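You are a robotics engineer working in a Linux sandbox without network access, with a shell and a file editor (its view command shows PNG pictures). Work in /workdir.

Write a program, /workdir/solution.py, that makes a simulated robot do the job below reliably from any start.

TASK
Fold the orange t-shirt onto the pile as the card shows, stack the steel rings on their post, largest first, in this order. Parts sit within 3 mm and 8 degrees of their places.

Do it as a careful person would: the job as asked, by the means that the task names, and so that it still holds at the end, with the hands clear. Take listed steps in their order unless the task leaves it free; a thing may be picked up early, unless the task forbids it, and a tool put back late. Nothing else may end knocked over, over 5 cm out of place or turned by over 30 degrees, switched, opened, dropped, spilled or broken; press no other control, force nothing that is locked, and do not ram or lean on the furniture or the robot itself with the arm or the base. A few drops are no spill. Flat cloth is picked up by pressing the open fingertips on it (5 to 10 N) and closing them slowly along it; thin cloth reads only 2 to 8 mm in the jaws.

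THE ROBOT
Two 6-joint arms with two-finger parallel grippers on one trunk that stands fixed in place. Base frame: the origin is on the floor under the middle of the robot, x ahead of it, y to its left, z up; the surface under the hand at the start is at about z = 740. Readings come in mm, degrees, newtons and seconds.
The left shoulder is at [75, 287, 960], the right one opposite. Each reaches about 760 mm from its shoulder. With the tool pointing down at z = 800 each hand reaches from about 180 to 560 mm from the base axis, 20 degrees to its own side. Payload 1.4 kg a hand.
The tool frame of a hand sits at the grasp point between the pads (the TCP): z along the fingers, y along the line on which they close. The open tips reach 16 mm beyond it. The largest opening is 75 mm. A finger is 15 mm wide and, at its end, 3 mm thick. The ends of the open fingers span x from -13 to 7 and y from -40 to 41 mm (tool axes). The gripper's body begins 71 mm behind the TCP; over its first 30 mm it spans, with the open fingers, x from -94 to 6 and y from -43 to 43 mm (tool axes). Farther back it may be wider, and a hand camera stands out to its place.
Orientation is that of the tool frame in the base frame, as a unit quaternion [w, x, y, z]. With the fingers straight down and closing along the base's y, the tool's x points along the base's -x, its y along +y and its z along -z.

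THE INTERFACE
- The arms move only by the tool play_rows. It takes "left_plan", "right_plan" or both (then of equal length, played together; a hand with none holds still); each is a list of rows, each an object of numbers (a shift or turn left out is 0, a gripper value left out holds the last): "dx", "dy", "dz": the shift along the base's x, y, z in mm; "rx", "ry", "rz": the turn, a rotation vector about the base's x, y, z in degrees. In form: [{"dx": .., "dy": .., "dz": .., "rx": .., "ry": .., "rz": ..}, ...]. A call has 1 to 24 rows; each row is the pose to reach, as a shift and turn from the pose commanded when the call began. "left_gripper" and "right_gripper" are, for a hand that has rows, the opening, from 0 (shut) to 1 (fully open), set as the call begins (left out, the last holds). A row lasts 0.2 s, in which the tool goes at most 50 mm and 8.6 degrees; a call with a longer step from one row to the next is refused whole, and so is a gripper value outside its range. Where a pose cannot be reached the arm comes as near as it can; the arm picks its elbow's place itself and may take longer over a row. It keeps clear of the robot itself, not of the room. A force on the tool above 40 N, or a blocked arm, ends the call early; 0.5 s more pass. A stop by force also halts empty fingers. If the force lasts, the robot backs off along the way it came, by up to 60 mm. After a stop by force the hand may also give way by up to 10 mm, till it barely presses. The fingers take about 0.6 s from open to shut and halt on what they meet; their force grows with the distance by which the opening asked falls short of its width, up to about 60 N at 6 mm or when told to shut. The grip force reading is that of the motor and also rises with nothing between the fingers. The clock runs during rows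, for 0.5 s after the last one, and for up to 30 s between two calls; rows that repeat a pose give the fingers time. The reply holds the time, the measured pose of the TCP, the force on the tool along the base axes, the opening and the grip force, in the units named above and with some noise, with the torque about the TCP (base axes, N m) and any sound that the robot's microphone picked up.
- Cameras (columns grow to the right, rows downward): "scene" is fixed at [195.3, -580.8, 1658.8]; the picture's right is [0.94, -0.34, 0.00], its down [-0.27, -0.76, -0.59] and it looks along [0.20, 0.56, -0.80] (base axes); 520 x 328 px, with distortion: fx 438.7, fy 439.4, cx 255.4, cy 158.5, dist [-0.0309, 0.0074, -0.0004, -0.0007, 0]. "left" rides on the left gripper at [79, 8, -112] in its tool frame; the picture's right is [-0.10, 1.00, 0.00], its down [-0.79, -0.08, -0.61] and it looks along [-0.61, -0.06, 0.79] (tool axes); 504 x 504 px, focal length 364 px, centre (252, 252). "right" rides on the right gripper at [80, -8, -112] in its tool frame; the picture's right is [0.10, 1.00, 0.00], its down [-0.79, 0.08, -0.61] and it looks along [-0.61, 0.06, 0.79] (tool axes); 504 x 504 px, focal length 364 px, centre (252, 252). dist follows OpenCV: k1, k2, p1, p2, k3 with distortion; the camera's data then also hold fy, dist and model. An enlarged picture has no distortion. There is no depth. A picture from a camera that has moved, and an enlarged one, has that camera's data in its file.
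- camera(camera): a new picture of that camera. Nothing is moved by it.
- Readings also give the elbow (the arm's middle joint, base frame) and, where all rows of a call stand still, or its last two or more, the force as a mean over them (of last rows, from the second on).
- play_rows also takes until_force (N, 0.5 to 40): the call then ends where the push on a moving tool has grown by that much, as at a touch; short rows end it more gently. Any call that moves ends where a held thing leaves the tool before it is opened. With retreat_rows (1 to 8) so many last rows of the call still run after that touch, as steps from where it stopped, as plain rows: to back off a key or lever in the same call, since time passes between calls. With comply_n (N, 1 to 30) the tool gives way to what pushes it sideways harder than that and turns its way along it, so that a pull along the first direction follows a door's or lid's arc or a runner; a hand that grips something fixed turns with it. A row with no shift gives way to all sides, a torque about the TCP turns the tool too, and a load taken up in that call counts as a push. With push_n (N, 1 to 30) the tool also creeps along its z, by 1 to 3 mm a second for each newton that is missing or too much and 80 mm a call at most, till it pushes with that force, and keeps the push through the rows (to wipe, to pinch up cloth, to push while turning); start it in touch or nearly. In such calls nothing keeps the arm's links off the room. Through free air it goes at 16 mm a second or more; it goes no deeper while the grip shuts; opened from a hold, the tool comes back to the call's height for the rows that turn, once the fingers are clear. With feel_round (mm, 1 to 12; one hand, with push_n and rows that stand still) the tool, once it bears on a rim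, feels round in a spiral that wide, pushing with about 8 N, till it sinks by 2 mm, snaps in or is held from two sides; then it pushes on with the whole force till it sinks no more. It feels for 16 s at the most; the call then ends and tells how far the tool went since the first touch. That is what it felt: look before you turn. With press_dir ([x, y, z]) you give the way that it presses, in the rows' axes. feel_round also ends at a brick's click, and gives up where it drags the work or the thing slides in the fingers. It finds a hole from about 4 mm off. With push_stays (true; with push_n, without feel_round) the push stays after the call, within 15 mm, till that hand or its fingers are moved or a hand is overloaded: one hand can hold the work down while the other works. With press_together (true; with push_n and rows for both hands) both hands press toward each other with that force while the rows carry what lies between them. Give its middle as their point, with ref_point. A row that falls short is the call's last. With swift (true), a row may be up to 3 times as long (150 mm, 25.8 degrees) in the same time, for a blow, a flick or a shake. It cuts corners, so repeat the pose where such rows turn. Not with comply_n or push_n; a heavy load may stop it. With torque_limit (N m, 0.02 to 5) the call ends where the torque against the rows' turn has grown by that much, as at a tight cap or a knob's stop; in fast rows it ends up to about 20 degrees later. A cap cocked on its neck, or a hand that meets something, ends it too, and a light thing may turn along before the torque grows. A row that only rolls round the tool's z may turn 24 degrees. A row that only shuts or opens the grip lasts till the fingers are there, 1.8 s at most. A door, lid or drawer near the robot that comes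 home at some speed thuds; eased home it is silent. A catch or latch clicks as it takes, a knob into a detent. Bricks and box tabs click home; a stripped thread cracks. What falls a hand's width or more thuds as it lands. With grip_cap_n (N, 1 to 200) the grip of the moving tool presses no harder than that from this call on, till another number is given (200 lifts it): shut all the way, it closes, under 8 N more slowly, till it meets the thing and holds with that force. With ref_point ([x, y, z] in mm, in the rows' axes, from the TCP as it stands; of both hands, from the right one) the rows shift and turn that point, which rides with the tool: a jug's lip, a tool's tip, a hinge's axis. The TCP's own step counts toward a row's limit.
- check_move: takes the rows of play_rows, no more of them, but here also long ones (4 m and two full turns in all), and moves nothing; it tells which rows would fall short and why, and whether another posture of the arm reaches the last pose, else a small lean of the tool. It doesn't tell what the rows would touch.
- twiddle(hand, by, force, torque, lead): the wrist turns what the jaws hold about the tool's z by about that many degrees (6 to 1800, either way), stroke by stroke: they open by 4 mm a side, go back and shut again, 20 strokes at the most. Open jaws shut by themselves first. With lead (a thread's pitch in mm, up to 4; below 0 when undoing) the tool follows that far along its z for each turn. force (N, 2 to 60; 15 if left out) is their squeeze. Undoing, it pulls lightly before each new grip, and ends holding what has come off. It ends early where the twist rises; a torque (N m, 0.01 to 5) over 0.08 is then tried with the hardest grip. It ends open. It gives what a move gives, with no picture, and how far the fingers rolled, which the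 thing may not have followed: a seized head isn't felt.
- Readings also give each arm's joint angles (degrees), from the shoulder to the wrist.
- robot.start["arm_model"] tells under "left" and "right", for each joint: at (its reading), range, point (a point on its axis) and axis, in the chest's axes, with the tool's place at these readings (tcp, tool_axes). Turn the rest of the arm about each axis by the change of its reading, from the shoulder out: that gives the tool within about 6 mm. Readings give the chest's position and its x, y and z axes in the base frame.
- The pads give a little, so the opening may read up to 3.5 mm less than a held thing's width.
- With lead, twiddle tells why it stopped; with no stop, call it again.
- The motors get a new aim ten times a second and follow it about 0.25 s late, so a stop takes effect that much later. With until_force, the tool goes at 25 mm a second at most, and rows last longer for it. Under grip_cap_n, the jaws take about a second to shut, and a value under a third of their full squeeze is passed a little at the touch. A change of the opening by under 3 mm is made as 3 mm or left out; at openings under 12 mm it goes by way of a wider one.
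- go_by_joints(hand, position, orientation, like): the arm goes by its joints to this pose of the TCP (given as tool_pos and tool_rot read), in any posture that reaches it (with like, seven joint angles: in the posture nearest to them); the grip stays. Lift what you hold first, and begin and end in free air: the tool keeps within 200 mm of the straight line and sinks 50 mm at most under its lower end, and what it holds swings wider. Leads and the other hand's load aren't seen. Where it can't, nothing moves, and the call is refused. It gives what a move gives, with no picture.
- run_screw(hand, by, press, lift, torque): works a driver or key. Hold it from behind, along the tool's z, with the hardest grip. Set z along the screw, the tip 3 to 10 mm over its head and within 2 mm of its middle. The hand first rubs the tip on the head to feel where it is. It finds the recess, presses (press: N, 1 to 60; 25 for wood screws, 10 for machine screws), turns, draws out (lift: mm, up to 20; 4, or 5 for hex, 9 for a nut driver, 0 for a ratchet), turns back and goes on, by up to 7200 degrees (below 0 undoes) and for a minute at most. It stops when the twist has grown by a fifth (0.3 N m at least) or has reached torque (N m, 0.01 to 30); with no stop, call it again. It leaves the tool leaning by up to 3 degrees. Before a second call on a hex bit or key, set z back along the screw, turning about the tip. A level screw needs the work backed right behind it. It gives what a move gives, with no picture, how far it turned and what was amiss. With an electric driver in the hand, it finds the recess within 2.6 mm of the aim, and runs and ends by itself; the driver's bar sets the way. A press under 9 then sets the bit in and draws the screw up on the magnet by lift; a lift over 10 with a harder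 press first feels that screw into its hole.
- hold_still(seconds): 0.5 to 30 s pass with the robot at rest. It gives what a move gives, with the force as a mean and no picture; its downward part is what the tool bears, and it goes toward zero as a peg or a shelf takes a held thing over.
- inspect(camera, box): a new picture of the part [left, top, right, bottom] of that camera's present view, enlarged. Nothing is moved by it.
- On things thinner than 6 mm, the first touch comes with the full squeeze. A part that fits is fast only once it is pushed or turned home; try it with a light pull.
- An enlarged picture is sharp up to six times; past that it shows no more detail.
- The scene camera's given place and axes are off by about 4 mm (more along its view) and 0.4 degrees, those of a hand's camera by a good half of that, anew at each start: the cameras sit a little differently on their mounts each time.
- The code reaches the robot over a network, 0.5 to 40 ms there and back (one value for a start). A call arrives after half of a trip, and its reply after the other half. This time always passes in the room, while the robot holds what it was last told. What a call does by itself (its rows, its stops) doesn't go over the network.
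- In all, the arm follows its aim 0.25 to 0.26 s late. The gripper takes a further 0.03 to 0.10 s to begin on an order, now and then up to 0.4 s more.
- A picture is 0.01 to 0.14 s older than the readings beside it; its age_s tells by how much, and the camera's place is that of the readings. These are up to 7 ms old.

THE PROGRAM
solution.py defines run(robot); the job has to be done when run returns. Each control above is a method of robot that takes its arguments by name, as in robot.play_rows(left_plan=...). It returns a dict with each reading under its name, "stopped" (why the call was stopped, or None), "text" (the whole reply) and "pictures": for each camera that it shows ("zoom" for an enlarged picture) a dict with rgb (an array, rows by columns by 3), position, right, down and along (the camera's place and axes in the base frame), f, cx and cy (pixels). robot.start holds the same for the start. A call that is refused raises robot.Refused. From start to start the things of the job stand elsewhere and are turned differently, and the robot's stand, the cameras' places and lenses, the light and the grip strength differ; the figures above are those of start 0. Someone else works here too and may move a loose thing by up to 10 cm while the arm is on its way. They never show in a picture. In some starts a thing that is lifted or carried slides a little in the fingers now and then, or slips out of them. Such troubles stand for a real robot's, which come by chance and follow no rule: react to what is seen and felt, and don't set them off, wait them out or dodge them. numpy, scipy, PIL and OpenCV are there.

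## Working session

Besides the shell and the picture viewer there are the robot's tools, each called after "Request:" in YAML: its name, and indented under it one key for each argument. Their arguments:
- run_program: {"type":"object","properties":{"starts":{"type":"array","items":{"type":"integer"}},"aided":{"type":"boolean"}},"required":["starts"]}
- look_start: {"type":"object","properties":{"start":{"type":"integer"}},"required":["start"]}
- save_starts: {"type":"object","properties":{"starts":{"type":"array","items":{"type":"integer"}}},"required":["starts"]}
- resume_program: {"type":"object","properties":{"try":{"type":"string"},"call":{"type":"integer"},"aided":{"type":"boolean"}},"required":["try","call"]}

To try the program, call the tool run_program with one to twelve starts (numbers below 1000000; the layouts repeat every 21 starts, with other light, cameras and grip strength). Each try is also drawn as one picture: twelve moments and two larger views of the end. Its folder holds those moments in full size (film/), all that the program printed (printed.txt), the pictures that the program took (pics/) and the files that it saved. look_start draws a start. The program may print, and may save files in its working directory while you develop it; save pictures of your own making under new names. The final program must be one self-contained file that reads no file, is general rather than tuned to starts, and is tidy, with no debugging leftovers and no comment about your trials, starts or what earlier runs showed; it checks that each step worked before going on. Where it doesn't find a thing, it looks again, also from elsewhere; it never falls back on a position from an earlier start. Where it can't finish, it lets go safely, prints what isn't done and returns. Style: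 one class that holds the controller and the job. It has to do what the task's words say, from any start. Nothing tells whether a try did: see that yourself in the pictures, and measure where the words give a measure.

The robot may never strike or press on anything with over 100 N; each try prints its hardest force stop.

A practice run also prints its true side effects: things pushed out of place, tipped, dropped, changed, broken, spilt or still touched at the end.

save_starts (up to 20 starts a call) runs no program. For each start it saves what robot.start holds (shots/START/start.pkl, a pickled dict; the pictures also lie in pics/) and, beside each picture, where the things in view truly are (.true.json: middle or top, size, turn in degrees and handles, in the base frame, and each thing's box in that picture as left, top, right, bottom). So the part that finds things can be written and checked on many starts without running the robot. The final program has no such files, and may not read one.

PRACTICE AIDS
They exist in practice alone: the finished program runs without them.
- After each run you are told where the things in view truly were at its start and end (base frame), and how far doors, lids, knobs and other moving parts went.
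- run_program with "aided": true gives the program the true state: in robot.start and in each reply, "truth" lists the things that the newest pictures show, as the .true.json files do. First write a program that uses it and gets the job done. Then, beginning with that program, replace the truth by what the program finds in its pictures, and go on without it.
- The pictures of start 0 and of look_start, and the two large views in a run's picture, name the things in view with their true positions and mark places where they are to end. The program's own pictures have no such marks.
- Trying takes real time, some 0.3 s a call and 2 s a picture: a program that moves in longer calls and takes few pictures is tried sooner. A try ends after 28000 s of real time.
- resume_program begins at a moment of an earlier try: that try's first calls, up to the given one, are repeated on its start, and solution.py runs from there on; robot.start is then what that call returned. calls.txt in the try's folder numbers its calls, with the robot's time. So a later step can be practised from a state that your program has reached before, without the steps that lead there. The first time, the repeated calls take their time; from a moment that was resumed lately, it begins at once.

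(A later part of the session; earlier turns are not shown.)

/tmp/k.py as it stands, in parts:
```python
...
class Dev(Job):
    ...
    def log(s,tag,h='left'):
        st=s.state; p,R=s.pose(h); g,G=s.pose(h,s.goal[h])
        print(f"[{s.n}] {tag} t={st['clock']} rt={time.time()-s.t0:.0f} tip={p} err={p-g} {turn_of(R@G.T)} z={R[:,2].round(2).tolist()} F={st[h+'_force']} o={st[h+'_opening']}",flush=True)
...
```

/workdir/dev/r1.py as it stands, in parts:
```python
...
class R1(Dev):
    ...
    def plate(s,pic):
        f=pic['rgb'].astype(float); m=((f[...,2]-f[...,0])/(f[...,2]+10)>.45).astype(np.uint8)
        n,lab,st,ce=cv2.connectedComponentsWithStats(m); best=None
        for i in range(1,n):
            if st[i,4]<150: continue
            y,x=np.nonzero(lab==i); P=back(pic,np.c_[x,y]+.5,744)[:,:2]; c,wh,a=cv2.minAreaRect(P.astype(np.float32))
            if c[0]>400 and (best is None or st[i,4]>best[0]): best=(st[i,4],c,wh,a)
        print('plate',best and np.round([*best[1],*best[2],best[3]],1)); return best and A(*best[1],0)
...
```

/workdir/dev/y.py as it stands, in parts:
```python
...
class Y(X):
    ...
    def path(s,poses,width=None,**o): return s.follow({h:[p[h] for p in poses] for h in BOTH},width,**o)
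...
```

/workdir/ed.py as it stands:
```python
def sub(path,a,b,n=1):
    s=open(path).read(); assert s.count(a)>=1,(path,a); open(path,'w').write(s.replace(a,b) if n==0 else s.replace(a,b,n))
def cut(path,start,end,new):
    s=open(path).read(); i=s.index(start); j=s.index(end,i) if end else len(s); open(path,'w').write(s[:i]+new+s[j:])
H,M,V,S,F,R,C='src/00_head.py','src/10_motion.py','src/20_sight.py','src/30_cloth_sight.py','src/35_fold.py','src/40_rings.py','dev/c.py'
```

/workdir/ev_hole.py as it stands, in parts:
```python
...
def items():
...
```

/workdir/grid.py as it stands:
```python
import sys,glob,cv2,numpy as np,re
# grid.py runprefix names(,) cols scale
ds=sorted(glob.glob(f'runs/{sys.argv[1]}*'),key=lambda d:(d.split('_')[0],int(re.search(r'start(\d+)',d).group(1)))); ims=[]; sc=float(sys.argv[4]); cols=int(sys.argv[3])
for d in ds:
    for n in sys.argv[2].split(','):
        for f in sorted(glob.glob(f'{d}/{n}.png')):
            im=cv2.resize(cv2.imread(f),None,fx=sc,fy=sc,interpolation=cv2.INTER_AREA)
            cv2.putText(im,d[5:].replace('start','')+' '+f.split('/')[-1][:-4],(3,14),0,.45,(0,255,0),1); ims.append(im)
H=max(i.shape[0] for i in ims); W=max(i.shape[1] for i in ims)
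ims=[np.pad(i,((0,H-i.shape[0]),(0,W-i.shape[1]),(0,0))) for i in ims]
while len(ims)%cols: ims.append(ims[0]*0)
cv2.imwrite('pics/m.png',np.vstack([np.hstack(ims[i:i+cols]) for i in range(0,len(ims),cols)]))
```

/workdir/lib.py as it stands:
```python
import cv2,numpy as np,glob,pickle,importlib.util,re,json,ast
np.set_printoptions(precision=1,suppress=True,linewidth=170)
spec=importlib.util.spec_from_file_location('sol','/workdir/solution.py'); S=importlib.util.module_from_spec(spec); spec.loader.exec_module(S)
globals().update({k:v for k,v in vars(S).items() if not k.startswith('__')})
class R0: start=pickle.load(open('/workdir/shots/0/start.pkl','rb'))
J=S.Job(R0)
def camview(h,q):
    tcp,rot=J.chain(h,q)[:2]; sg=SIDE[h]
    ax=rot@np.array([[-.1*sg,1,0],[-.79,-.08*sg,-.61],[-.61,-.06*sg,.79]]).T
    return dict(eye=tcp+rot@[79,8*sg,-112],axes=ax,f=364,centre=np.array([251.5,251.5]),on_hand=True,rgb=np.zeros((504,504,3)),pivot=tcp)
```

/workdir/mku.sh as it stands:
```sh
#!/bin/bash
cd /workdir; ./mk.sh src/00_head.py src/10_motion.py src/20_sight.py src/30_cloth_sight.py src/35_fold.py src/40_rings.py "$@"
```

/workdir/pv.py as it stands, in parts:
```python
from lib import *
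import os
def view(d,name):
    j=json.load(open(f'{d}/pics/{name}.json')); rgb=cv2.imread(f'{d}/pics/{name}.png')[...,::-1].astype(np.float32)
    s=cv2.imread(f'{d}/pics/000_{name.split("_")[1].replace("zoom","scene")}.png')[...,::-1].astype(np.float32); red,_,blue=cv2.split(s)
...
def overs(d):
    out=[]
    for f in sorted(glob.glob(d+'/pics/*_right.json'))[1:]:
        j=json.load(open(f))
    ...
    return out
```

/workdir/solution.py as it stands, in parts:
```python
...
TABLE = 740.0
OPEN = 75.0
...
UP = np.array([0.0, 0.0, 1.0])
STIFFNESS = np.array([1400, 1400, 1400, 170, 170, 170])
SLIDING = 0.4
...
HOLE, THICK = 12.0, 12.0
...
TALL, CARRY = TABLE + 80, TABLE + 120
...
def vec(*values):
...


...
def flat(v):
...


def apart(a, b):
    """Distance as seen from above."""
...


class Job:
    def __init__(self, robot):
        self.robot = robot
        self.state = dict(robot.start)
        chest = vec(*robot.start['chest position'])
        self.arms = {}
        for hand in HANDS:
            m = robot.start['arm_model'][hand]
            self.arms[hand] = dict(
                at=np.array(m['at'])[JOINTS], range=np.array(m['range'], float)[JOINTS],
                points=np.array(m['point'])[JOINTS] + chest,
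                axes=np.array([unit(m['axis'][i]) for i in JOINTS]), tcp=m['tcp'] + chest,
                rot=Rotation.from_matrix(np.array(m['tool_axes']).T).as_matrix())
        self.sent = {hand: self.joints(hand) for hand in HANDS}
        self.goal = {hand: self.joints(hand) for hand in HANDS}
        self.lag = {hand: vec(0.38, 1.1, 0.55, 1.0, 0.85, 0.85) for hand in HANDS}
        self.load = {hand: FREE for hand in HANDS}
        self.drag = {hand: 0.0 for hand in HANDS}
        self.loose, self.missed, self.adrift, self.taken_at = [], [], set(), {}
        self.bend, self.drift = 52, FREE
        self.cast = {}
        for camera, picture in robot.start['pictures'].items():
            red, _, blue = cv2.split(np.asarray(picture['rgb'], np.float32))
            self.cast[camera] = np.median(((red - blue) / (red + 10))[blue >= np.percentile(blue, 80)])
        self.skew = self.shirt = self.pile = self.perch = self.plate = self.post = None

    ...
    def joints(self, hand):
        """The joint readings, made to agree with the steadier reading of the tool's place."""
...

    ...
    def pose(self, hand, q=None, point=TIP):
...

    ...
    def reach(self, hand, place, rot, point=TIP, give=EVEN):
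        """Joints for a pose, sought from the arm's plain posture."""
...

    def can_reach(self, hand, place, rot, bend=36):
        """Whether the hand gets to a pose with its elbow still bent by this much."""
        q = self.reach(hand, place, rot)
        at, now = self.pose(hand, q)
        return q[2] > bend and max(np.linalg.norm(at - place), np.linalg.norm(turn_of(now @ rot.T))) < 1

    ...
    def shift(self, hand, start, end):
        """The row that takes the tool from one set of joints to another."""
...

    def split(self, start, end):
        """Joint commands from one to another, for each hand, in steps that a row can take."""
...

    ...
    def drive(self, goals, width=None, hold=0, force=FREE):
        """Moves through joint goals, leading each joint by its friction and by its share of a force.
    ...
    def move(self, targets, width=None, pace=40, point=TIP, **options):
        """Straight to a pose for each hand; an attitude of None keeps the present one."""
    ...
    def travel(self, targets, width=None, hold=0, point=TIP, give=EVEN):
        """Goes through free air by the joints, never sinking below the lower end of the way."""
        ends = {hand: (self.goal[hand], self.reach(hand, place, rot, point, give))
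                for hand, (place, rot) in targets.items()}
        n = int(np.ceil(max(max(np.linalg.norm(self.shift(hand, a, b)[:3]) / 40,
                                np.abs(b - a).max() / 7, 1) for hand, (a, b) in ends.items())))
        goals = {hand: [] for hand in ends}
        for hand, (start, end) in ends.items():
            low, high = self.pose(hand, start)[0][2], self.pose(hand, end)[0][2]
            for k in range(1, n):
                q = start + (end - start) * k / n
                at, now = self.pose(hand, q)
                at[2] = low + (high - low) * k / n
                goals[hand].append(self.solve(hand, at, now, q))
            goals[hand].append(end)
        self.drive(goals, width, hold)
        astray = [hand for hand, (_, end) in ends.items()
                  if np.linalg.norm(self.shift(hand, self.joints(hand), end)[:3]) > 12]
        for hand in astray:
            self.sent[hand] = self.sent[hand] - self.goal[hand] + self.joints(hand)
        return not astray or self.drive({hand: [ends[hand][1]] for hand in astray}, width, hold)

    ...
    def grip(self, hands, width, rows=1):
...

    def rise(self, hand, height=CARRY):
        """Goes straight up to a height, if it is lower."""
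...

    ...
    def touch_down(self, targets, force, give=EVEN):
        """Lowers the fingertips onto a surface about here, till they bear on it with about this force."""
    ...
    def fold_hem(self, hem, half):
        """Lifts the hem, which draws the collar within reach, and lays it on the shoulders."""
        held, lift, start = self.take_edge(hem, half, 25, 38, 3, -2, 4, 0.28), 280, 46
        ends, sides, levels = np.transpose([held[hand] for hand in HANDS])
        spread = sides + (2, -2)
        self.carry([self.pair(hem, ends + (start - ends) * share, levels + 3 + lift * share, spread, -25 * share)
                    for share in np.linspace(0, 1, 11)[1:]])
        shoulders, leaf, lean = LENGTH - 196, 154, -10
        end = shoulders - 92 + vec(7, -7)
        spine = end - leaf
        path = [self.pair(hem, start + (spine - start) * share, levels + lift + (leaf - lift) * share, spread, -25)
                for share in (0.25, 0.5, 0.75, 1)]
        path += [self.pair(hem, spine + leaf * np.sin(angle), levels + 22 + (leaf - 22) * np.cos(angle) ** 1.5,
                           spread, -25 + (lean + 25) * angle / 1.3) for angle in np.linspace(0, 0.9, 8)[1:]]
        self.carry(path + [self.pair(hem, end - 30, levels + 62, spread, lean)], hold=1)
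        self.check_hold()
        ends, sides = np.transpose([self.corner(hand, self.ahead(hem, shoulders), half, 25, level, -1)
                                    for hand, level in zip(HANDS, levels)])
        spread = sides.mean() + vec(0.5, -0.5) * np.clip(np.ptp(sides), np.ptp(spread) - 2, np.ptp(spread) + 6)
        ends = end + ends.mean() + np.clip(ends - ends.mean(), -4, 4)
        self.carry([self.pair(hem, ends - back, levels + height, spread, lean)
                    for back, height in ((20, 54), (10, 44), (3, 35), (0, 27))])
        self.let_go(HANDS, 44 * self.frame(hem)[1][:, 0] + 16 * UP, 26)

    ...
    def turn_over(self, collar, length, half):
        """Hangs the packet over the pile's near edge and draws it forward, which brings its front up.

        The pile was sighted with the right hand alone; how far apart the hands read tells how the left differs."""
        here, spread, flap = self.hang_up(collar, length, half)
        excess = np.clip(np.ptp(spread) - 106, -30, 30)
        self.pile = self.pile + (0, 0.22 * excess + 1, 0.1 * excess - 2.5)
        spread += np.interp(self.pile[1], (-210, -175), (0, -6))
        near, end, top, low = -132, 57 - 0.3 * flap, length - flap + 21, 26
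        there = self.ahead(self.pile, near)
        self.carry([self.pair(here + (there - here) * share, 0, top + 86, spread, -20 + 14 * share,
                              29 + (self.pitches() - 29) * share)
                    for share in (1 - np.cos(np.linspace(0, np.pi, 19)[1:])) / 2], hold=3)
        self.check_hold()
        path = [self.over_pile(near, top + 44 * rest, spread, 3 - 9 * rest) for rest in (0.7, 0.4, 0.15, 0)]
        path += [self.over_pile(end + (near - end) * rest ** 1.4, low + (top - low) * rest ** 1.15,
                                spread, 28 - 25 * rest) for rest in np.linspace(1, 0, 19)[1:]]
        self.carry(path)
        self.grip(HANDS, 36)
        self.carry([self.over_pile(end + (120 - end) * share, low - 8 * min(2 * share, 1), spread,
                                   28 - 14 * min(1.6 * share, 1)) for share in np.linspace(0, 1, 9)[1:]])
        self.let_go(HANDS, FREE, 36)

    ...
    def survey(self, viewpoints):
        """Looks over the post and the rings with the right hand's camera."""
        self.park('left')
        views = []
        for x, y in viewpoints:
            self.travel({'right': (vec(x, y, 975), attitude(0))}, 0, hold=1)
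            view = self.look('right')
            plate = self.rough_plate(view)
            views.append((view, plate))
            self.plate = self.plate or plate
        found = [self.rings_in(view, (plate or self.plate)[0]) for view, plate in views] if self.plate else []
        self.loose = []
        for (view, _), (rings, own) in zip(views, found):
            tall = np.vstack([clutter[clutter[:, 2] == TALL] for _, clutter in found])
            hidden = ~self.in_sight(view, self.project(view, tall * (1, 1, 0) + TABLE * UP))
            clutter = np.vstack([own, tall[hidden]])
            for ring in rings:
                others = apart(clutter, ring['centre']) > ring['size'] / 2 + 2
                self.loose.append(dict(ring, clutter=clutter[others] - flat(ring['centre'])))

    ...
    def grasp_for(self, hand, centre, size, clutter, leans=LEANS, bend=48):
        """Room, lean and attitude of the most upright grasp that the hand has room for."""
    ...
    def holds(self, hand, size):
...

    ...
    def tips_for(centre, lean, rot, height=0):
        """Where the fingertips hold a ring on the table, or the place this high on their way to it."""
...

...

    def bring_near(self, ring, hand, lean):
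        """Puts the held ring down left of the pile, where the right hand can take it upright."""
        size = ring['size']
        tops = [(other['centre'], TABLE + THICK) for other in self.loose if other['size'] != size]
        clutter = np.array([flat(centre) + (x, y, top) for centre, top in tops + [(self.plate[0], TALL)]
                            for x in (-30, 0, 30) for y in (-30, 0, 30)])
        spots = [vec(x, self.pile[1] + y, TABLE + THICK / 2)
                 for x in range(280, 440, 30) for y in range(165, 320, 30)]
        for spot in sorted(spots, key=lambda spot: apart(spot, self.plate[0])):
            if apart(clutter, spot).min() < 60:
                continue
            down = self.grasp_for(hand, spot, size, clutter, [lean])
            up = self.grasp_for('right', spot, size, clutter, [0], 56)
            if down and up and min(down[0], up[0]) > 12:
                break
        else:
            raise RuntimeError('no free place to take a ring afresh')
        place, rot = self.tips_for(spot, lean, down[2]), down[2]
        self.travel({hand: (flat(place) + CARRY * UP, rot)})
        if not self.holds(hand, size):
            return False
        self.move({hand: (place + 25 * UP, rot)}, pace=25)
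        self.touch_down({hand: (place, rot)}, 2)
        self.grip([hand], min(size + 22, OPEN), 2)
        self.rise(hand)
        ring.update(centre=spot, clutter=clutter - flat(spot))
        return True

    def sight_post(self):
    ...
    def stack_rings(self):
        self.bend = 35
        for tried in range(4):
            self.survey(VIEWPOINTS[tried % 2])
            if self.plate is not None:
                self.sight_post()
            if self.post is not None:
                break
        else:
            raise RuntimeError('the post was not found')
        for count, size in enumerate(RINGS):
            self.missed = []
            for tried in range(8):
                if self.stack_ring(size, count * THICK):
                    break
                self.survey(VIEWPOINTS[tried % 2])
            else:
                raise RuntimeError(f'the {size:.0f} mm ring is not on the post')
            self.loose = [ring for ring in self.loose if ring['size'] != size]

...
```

```bash
cd /workdir; grep -B1 "bring_near" runs/042_start5000/log.txt | cut -c1-250; grep -n "can_reach" src/*.py; python3 - <<'E'
import sys; sys.path.insert(0,'/workdir')
from ed import *
sub(F,"57 - 0.3 * flap","55 - 0.3 * flap")
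sub(M,'''        """Whether the hand gets to a pose with its elbow still bent by this much."""
        q = self.reach(hand, place, rot)
''','''        """Whether the hand gets to a pose with its wrist clear of the trunk and its elbow bent by this much."""
        if apart(place - WRIST * rot[:, 2], FREE) < TRUNK:
            return False
        q = self.reach(hand, place, rot)
''')
sub(H,'''STIFFNESS =''','''WRIST, TRUNK = 260.0, 235.0
STIFFNESS =''')
sub(M,'''        self.drive(goals, width, hold)
        astray = [hand for hand, (_, end) in ends.items()
                  if np.linalg.norm(self.shift(hand, self.joints(hand), end)[:3]) > 12]
''','''        unsure = self.adrift & set(ends) if hold else set()
        self.adrift -= unsure
        self.drive(goals, width, hold)
        astray = [hand for hand, (_, end) in ends.items()
                  if np.linalg.norm(self.shift(hand, self.joints(hand), end)[:3]) > (4 if hand in unsure else 12)]
''')
sub(R,'''        spots = [vec(x, self.pile[1] + y, TABLE + THICK / 2)
                 for x in range(280, 440, 30) for y in range(165, 320, 30)]
        for spot in sorted(spots, key=lambda spot: apart(spot, self.plate[0])):
            if apart(clutter, spot).min() < 60:
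                continue
            down = self.grasp_for(hand, spot, size, clutter, [lean])
            up = self.grasp_for('right', spot, size, clutter, [0], 56)
            if down and up and min(down[0], up[0]) > 12:
                break
        else:
            raise RuntimeError('no free place to take a ring afresh')
        place, rot = self.tips_for(spot, lean, down[2]), down[2]
        self.travel({hand: (flat(place) + CARRY * UP, rot)})
        if not self.holds(hand, size):
            return False
        self.move({hand: (place + 25 * UP, rot)}, pace=25)
        self.touch_down({hand: (place, rot)}, 2)
        self.grip([hand], min(size + 22, OPEN), 2)
        self.rise(hand)
        ring.update(centre=spot, clutter=clutter - flat(spot))
        return True
''','''        spots = [vec(x, self.pile[1] + y, TABLE + THICK / 2)
                 for x in range(280, 440, 30) for y in range(165, 320, 30)]
        for spot in sorted(spots, key=lambda spot: apart(spot, self.plate[0]) + 2 * max(340 - spot[0], 0)):
            if apart(clutter, spot).min() < 60:
                continue
            down = self.grasp_for(hand, spot, size, clutter, [lean])
            up = self.grasp_for('right', spot, size, clutter, [0], 56)
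            if not down or not up or min(down[0], up[0]) <= 12:
                continue
            if self.put_down(hand, size, self.tips_for(spot, lean, down[2]), down[2]):
                ring.update(centre=spot, clutter=clutter - flat(spot))
                self.put_by = [dict(ring, score=0.9)]
                return True
            if not self.holds(hand, size):
                return False
        raise RuntimeError('no free place to take a ring afresh')
''')
sub(R,'''    def bring_near(self''','''    def put_down(self, hand, size, place, rot):
        """Leaves the held ring on the table. The jaws stay shut where the hand doesn't get down to it."""
        self.travel({hand: (flat(place) + CARRY * UP, rot)})
        if not self.holds(hand, size):
            return False
        self.move({hand: (place + 25 * UP, rot)}, pace=25)
        self.touch_down({hand: (place, rot)}, 2)
        landed = self.pose(hand)[0][2] < place[2] + 20
        if landed:
            self.grip([hand], min(size + 22, OPEN), 2)
        self.rise(hand)
        return landed

    def bring_near(self''')
sub(R,'''        self.loose = []
        for (view, _)''','''        self.loose = list(self.put_by)
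        for (view, _)''')
sub(R,'''            self.missed = []
            for tried in range(8)''','''            self.missed, self.put_by = [], []
            for tried in range(8)''')
sub(H,'''        self.loose, self.missed, self.adrift, self.taken_at = [], [], set(), {}
''','''        self.adrift, self.taken_at = set(), {}
        self.loose, self.missed, self.put_by = [], [], []
''')
E
./mku.sh; awk 'length>120' solution.py; cat > tb.py <<'E'
from pv import *
import re
# which put-down spot would be chosen, with the trunk limit, in the logged cases
J.bend=35
def choose(pile,plate,loose,size,hand,lean):
    J.pile=vec(*pile); J.plate=(vec(*plate,748),0); J.loose=[dict(size=s,centre=vec(x,y,746)) for s,x,y in loose]
    got=[]
    J.put_down=lambda h,s,p,r: got.append((p.round(),r[:2,2].round(2),round(apart(p-260*r[:,2],FREE)))) or True
    try: J.bring_near(dict(size=size),hand,lean)
    except RuntimeError as e: return e
    return got
for d in sorted(glob.glob('runs/04[23]_*')):
    L=open(d+'/log.txt').read().split('\n'); done=[]
    for l in L:
        if 'lies_on_pile' in l: pile=np.array(l.split('pile [')[-1].strip('] ').split(),float)
        if ' survey ' in l: loose=eval(l.split('loose ')[1]); loose=[(s,*c) for s,c,_ in loose]
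        if 'bring_near' in l:
            m=re.search(r'centre:\[(.*?)\] size:(\d+).*\} (\w+) (\d+)\)',l); size=float(m[2])
            py=-82 if pile[1]>-165 else -132 if pile[1]>-225 else -182
            print(d[5:],m[1],size,m[3],m[4],choose(pile,(480,py),[r for r in loose if r[0]<=size],size,m[3],int(m[4])))
E
time python3 tb.py
```

```text
  [239] t=402.1 touch_down ({right:([312.9  34.  743.7] <rot [0.36, 0.09]>)} 2) -> False | o [36.0, 48.2] [262.  331.1 958.1] e[-8.   1.1 -1.9] Fz-0.8 [310.5  31.5 745.7] e[0. 0. 0.] Fz6.8
 [241] t=404.9 bring_near ({centre:[310.   33.3 746. ] size:49.0 score:1.007769} right 22) -> True | o [36.0, 71.3]
src/10_motion.py:75:    def can_reach(self, hand, place, rot, bend=36):
src/40_rings.py:139:                if self.can_reach(hand, place, rot, bend):
src/40_rings.py:188:            if self.can_reach(hand, self.tips_for(centre, lean, rot), rot):
042_start20  400. -106.  746. 49.0 right 38 [(array([ 402., -111.,  746.]), array([ 0.2, -0.6]), 350)]
042_start20 430. -76. 746. 40.0 right 30 [(array([434., -77., 745.]), array([ 0.5, -0.1]), 311)]
042_start20  400. -106.  746. 31.0 right 38 [(array([ 402., -111.,  746.]), array([ 0.2, -0.6]), 350)]
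042_start5000 310.   33.3 746.  49.0 right 22 [(array([312.,  31., 744.]), array([ 0.3, -0.3]), 266)]
042_start5002 430.  -63.4 746.  49.0 right 46 [(array([434., -68., 748.]), array([ 0.5, -0.5]), 315)]
042_start5002 430.  -33.4 746.  40.0 right 22 [(array([433., -33., 744.]), array([0.4, 0.1]), 344)]
042_start5003 370.   95.3 746.  49.0 right 30 [(array([374.,  96., 745.]), array([0.5, 0.1]), 257)]
042_start5003 340.   65.3 746.  31.0 right 38 [(array([344.,  61., 746.]), array([ 0.4, -0.5]), 296)]
042_start5005 370.  99. 746. 58.0 right 30 [(array([374.,  98., 745.]), array([ 0.5, -0.1]), 272)]
042_start5005 370.  99. 746. 49.0 right 30 [(array([374.,  98., 745.]), array([ 0.5, -0.1]), 272)]
042_start5005 370.  99. 746. 40.0 left 0 [(array([369.,  99., 740.]), array([0., 0.]), 382)]
042_start5007 430.   18.9 746.  49.0 right 14 [(array([432.,  19., 742.]), array([0.2, 0.1]), 373)]
042_start5007 430.  -11.1 746.  40.0 right 38 [(array([435., -13., 746.]), array([ 0.6, -0.2]), 290)]
042_start5007 430.  -11.1 746.  31.0 right 22 [(array([432., -13., 744.]), array([ 0.3, -0.2]), 364)]
042_start5009 430.  -39.7 746.  49.0 right 22 [(array([433., -40., 744.]), array([ 0.4, -0. ]), 337)]
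042_start5009 430.  -39.7 746.  40.0 right 22 [(array([433., -40., 744.]), array([ 0.4, -0. ]), 337)]
042_start5010 400.   47.6 746.  49.0 left 38 [(array([403.,  43., 746.]), array([ 0.3, -0.5]), 361)]
042_start5010 370.   77.6 746.  31.0 right 30 [(array([374.,  78., 745.]), array([0.5, 0.1]), 252)]
042_start5012 430.   -4.3 746.  58.0 right 22 [(array([433.,  -3., 744.]), array([0.3, 0.1]), 342)]
042_start5012 430.   -4.3 746.  40.0 right 22 [(array([433.,  -3., 744.]), array([0.3, 0.1]), 342)]
042_start5012 430.  -34.3 746.  31.0 right 22 [(array([433., -35., 744.]), array([ 0.4, -0. ]), 337)]
042_start5014 430.  -36.5 746.  49.0 right 38 [(array([432., -41., 746.]), array([ 0.3, -0.6]), 378)]
042_start5014 430.   -6.5 746.  40.0 right 22 [(array([433.,  -6., 744.]), array([0.4, 0.1]), 342)]
042_start5017 430.  -85.5 746.  49.0 right 52 [(array([434., -90., 749.]), array([ 0.5, -0.6]), 309)]
042_start5017 430.  -55.5 746.  40.0 right 30 [(array([434., -56., 745.]), array([ 0.5, -0.1]), 308)]
042_start5017 430.  -85.5 746.  31.0 right 52 [(array([434., -90., 749.]), array([ 0.5, -0.6]), 309)]
042_start5019 430.   19.7 746.  49.0 right 30 [(array([432., -14., 745.]), array([ 0.2, -0.4]), 384)]
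042_start5019 430.   19.7 746.  31.0 right 22 [(array([432., -12., 744.]), array([ 0.3, -0.2]), 364)]
043_start6007 340.  111.7 746.  49.0 right 30 [(array([344., 111., 745.]), array([ 0.5, -0. ]), 246)]
043_start6007 340.  111.7 746.  40.0 right 30 [(array([344., 111., 745.]), array([ 0.5, -0. ]), 246)]
043_start6007 340.   81.7 746.  31.0 left 0 [(array([339.,  81., 740.]), array([0., 0.]), 349)]
043_start6008 280.   31.4 746.  49.0 right 22 [(array([313.,  60., 744.]), array([ 0.3, -0.2]), 246)]
043_start6009 400.   25.5 746.  49.0 left 30 [(array([401.,  21., 745.]), array([ 0.1, -0.5]), 404)]
043_start6009 400.   25.5 746.  40.0 right 46 [(array([405.,  22., 748.]), array([ 0.6, -0.4]), 286)]
043_start6012 370.   75.3 746.  49.0 right 22 [(array([373.,  76., 744.]), array([0.4, 0.1]), 283)]
043_start6012 370.   75.3 746.  40.0 right 22 [(array([373.,  76., 744.]), array([0.4, 0.1]), 283)]
043_start6013 370.   97.4 746.  58.0 right 30 [(array([374.,  98., 745.]), array([0.5, 0.1]), 257)]
043_start6013 370.   97.4 746.  49.0 right 30 [(array([374.,  98., 745.]), array([0.5, 0.1]), 257)]
043_start6013 370.   67.4 746.  40.0 left 0 [(array([370.,  67., 740.]), array([0., 0.]), 375)]
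043_start6014 400.   49.5 746.  58.0 right 22 [(array([403.,  50., 744.]), array([0.4, 0. ]), 309)]
043_start6014 430.   19.5 746.  49.0 left 38 [(array([434.,  16., 746.]), array([ 0.5, -0.4]), 327)]
043_start6014 400.   49.5 746.  31.0 right 22 [(array([433.,  19., 744.]), array([ 0.3, -0.1]), 345)]
043_start6016 310.   56.8 746.  49.0 right 22 [(array([313.,  56., 744.]), array([ 0.3, -0.2]), 244)]
043_start6016 310.   26.8 746.  40.0 right 46 [(array([277., 152., 748.]), array([-0.4,  0.6]), 381)]
043_start6019 430.   31.7 746.  49.0 right 30 [(array([434.,  32., 745.]), array([0.5, 0. ]), 306)]
043_start6021 430.    1.4 746.  49.0 right 22 [(array([433.,   1., 744.]), array([ 0.4, -0. ]), 336)]
043_start6023 430.   13.6 746.  40.0 right 14 [(array([431.,  44., 742.]), array([0.2, 0.1]), 374)]
043_start6023 430.   13.6 746.  31.0 right 22 [(array([433.,  14., 744.]), array([0.4, 0. ]), 336)]
043_start6024 370.   76.3 746.  58.0 right 14 [(array([372.,  77., 742.]), array([0.2, 0. ]), 317)]
043_start6024 370.   76.3 746.  49.0 right 22 [(array([373.,  77., 744.]), array([0.4, 0.1]), 283)]
043_start6024 400.   46.3 746.  31.0 left 38 [(array([404.,  43., 746.]), array([ 0.5, -0.4]), 309)]
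043_start6024 400.   46.3 746.  31.0 right 0 [(array([400.,  45., 740.]), array([0., 0.]), 403)]
043_start6025 430.  -84.4 746.  49.0 right 52 [(array([434., -89., 749.]), array([ 0.5, -0.6]), 309)]
043_start6025 430.  -54.4 746.  40.0 right 30 [(array([434., -55., 745.]), array([ 0.5, -0.1]), 308)]
043_start6025 430.  -84.4 746.  31.0 right 52 [(array([434., -89., 749.]), array([ 0.5, -0.6]), 309)]
real	0m46.296s
user	0m42.153s
sys	0m0.428s
```

```bash
cd /workdir; ls runs/043_start6009/*.png; python3 grid.py 043 o3 4 0.75
```

```text
runs/043_start6009/film.png
runs/043_start6009/o0.png
runs/043_start6009/o1.png
runs/043_start6009/o2.png
runs/043_start6009/o3.png
runs/043_start6009/o4.png
runs/043_start6009/o5.png
runs/043_start6009/res0.png
```

View /workdir/pics/m.png

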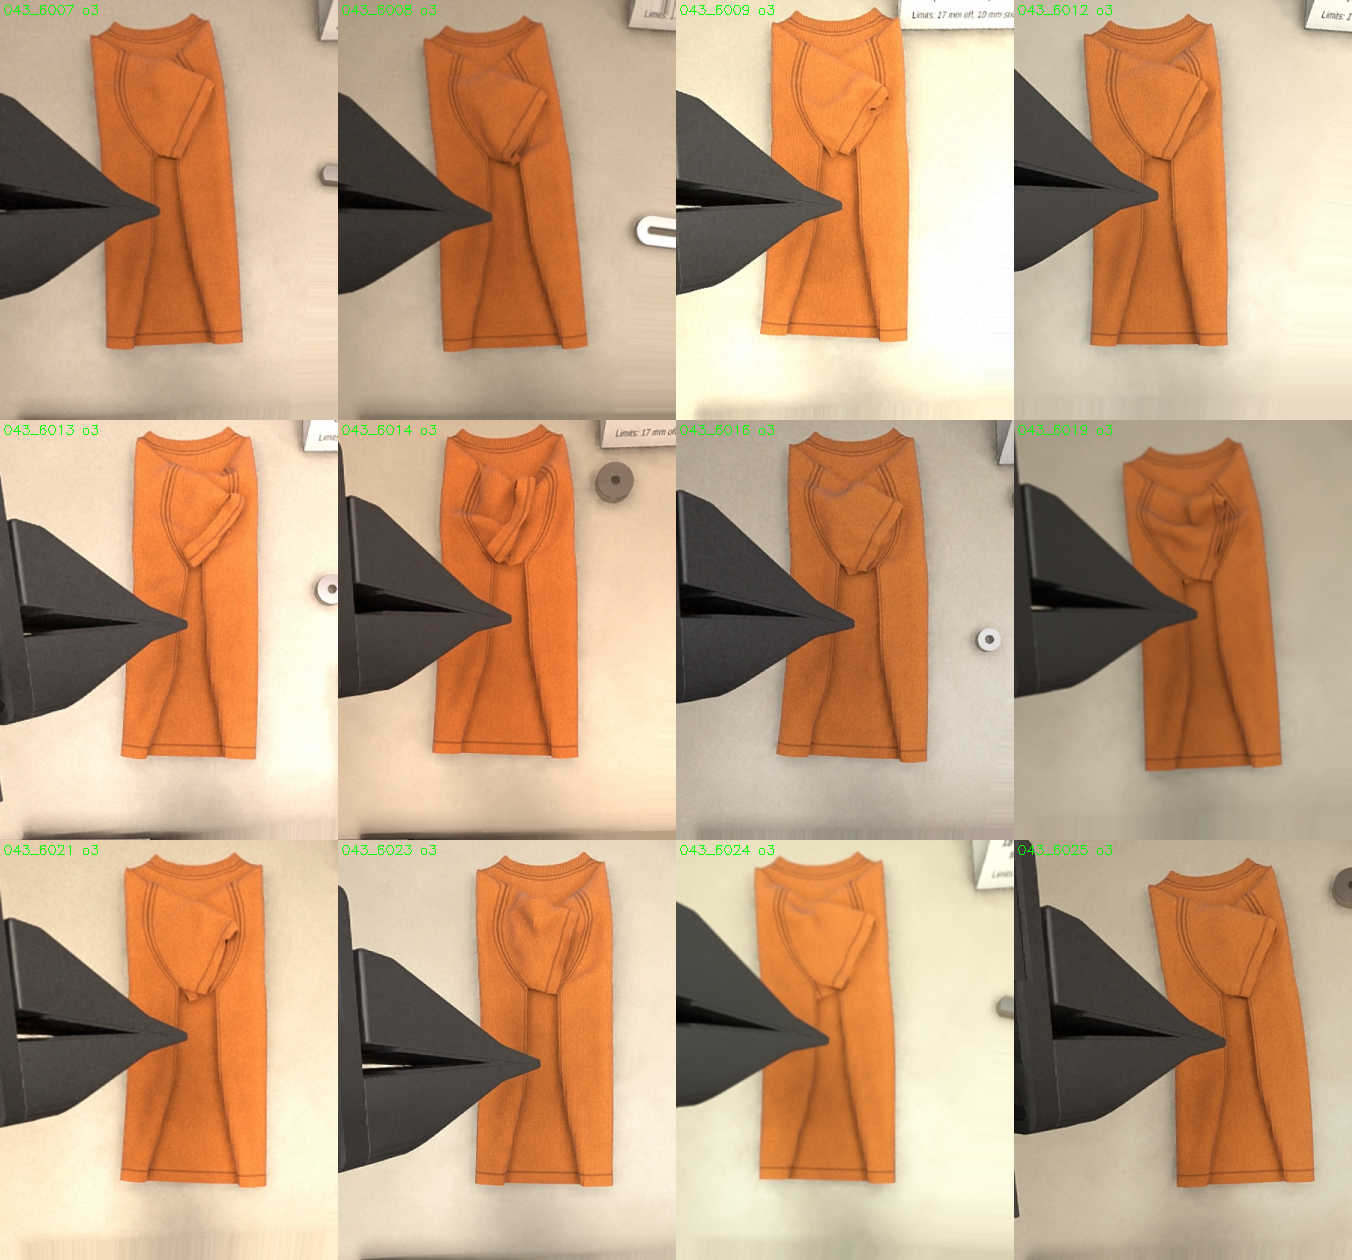

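```bash
cd /workdir; python3 - <<'E'
import cv2,glob,numpy as np
rows=[]
for d in sorted(glob.glob('runs/043_*')):
    os_=sorted(glob.glob(d+'/o?.png')); t=[]
    for f in (os_[4],os_[-1]):
        im=cv2.imread(f); b,g,r=cv2.split(im.astype(np.float32)); m=((r-b)/(r+10)>0.55)&(r>90)
        n,l,s,c=cv2.connectedComponentsWithStats(m.astype(np.uint8)); i=1+s[1:,4].argmax(); x,y=c[i].astype(int)
        im=cv2.copyMakeBorder(im,160,160,160,160,0)[y+10:y+310,x+35:x+285].copy(); cv2.putText(im,d[-4:]+f[-6:-4],(2,12),0,0.45,(0,160,0)); t.append(im)
    rows.append(np.hstack(t))
cv2.imwrite('pics/m.png',np.vstack([np.hstack(rows[i:i+3]) for i in range(0,12,3)]))
E
```

```text
(no output)
```

View /workdir/pics/m.png

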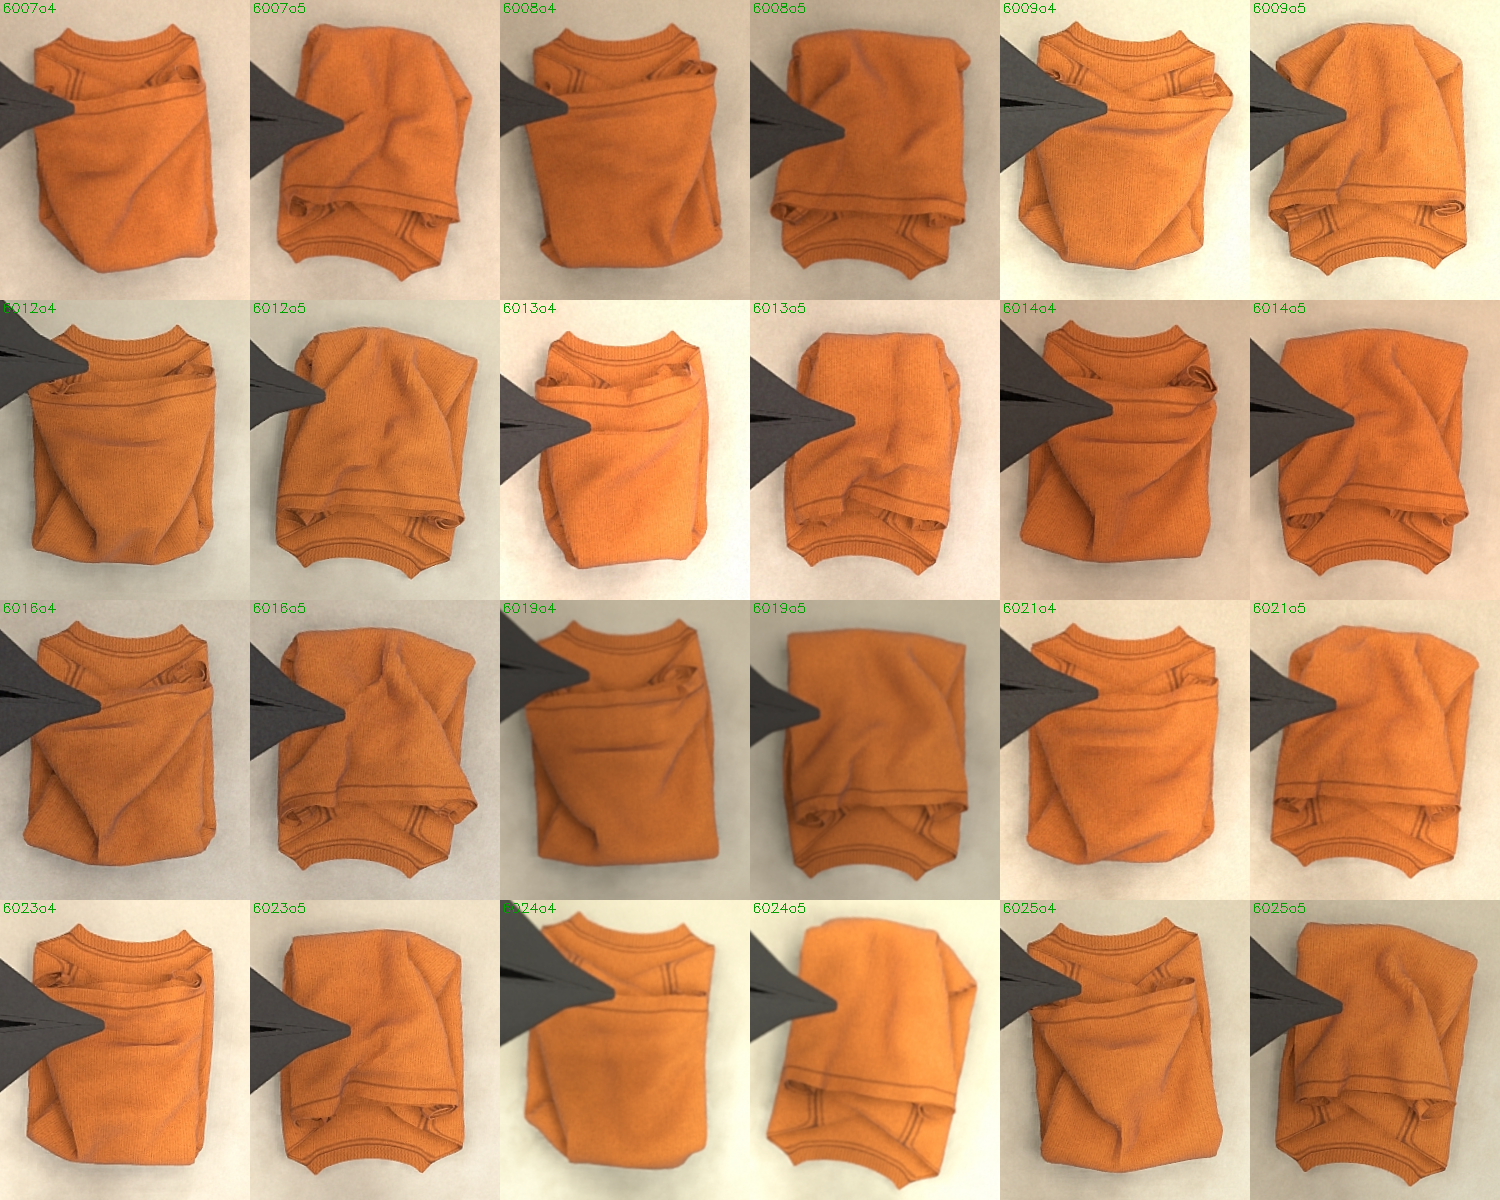

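```bash
cd /workdir; python3 - <<'E'
import re,glob,numpy as np
for d in sorted(glob.glob('runs/04[23]_*')):
    L=open(d+'/log.txt').read().split('\n')
    i=[k for k,l in enumerate(L) if ' fold_hem ' in l][0]
    te=[l for l in L[:i] if ' take_edge ' in l][-1]
    held=[np.array(x.split(),float) for x in re.findall(r'(?:left|right):\[(.*?)\]',te.split('->')[1])]
    cs=[np.array(re.search(r'-> \[(.*?)\]',l)[1].split(),float) for l in L[:i] if ' corner ' in l]
    hs=abs(held[0][1]-held[1][1]); 
    print(d[5:],'hem seen',round(cs[-4][1]-cs[-3][1]),'held',round(hs),'shoulders',round(cs[-2][1]-cs[-1][1]),'diff',round(cs[-2][1]-cs[-1][1]-hs-4), 'mid',round((cs[-2][1]+cs[-1][1])/2), 'inset', np.round([cs[-4][1]-max(held[0][1],held[1][1]), min(held[0][1],held[1][1])-cs[-3][1]]))
E
python3 grid.py 042 res0 4 1.1
```

```text
042_start20 hem seen 109 held 99 shoulders 100 diff -3 mid 12 inset [7. 3.]
042_start5000 hem seen 133 held 131 shoulders 118 diff -17 mid -2 inset [0. 2.]
042_start5002 hem seen 118 held 114 shoulders 111 diff -7 mid 8 inset [4. 0.]
042_start5003 hem seen 125 held 125 shoulders 135 diff 6 mid 0 inset [-1.  1.]
042_start5005 hem seen 110 held 110 shoulders 95 diff -19 mid 4 inset [ 0. -0.]
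042_start5007 hem seen 146 held 134 shoulders 122 diff -16 mid 12 inset [4. 8.]
042_start5009 hem seen 124 held 116 shoulders 118 diff -2 mid 0 inset [5. 3.]
042_start5010 hem seen 114 held 104 shoulders 102 diff -6 mid 12 inset [2. 8.]
042_start5012 hem seen 160 held 160 shoulders 138 diff -26 mid 12 inset [-2.  2.]
042_start5014 hem seen 145 held 142 shoulders 128 diff -18 mid -1 inset [0. 2.]
042_start5017 hem seen 130 held 126 shoulders 107 diff -23 mid 0 inset [2. 1.]
042_start5019 hem seen 8 held 136 shoulders 129 diff -11 mid -11 inset [-135.    7.]
043_start6007 hem seen 124 held 127 shoulders 106 diff -24 mid -2 inset [-2. -1.]
043_start6008 hem seen 154 held 153 shoulders 120 diff -37 mid -14 inset [-0.  1.]
043_start6009 hem seen 167 held 166 shoulders 145 diff -25 mid -1 inset [-1.  2.]
043_start6012 hem seen 161 held 156 shoulders 147 diff -13 mid -7 inset [-1.  6.]
043_start6013 hem seen 103 held 95 shoulders 80 diff -20 mid 3 inset [5. 3.]
043_start6014 hem seen 140 held 139 shoulders 111 diff -32 mid 14 inset [-1.  2.]
043_start6016 hem seen 143 held 136 shoulders 113 diff -28 mid 11 inset [-2.  8.]
043_start6019 hem seen 139 held 136 shoulders 122 diff -18 mid 13 inset [1. 2.]
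043_start6021 hem seen 159 held 152 shoulders 143 diff -13 mid 6 inset [1. 6.]
043_start6023 hem seen 118 held 105 shoulders 108 diff -1 mid 19 inset [5. 8.]
043_start6024 hem seen 174 held 168 shoulders 162 diff -10 mid 10 inset [ 6. -0.]
043_start6025 hem seen 121 held 111 shoulders 111 diff -4 mid 16 inset [6. 4.]
```

View /workdir/pics/m.png

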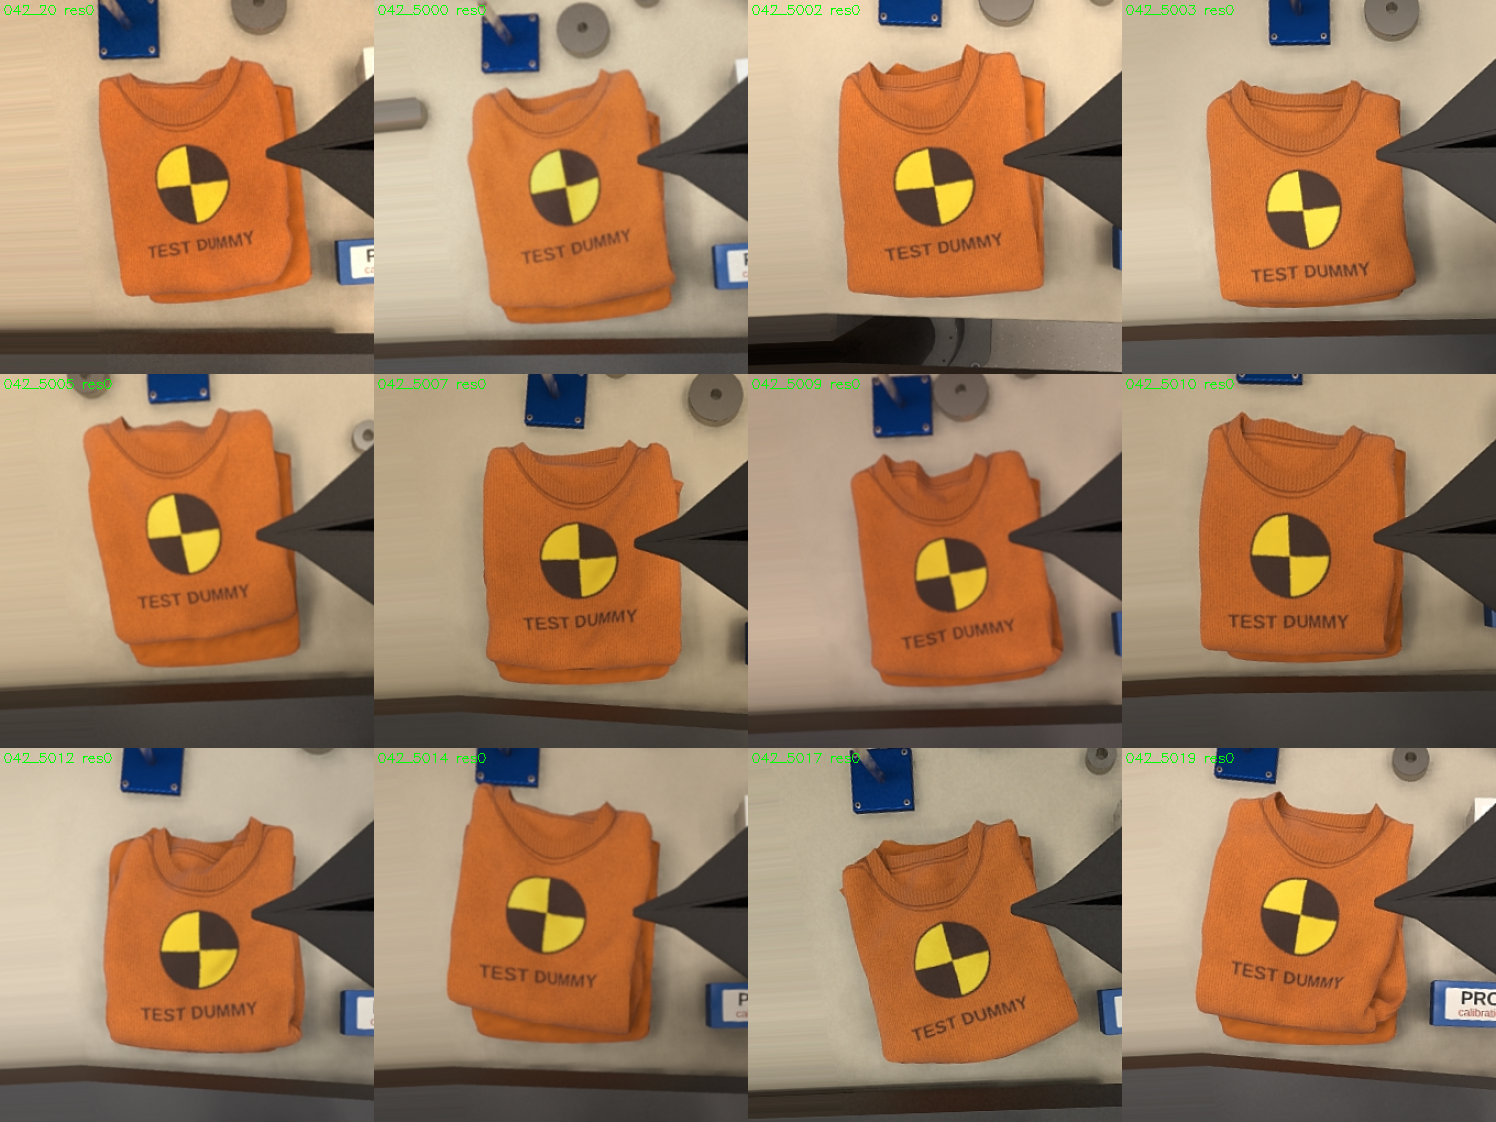

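```bash
cd /workdir; python3 - <<'E'
import sys; sys.path.insert(0,'/workdir')
from ed import *
sub(F,'''        spread = sides.mean() + vec(0.5, -0.5) * np.clip(np.ptp(sides), np.ptp(spread) - 2, np.ptp(spread) + 6)
''','''        widen = np.interp(np.ptp(sides) - np.ptp(spread), (-28, -16, 0, 6), (-13, -2, 0, 6))
        spread = sides.mean() + vec(0.5, -0.5) * (np.ptp(spread) + widen)
''')
E
./mku.sh dev/u.py; timeout 300 python3 fake.py 3 /workdir/fk.py 2>&1 | tail -3; tail -2 log.txt; rm -f log.txt o?.png res?.png; ./mku.sh; python3 -m pyflakes solution.py 2>&1 | head; awk 'length>120' solution.py; tail -8 solution.py; grep -n "open(\|imwrite\|print(" solution.py; diff <(cat src_043/*.py) <(cat src/*.py) | grep -c '^[<>]'
```

```text
Not done: stacking the rings (the post was not found).
[193] t=348.9 withdraw () -> None | o [36.0, 7]
END 348.9 28.070778131484985
python3.13: No module named pyflakes
                del steps[name]
        except (RuntimeError, ValueError, self.robot.Refused) as trouble:
            print(f'Not done: {" and ".join(steps)} ({trouble}).')
        self.withdraw()


def run(robot):
    Job(robot).run()
1390:            print(f'Not done: {" and ".join(steps)} ({trouble}).')
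59
```

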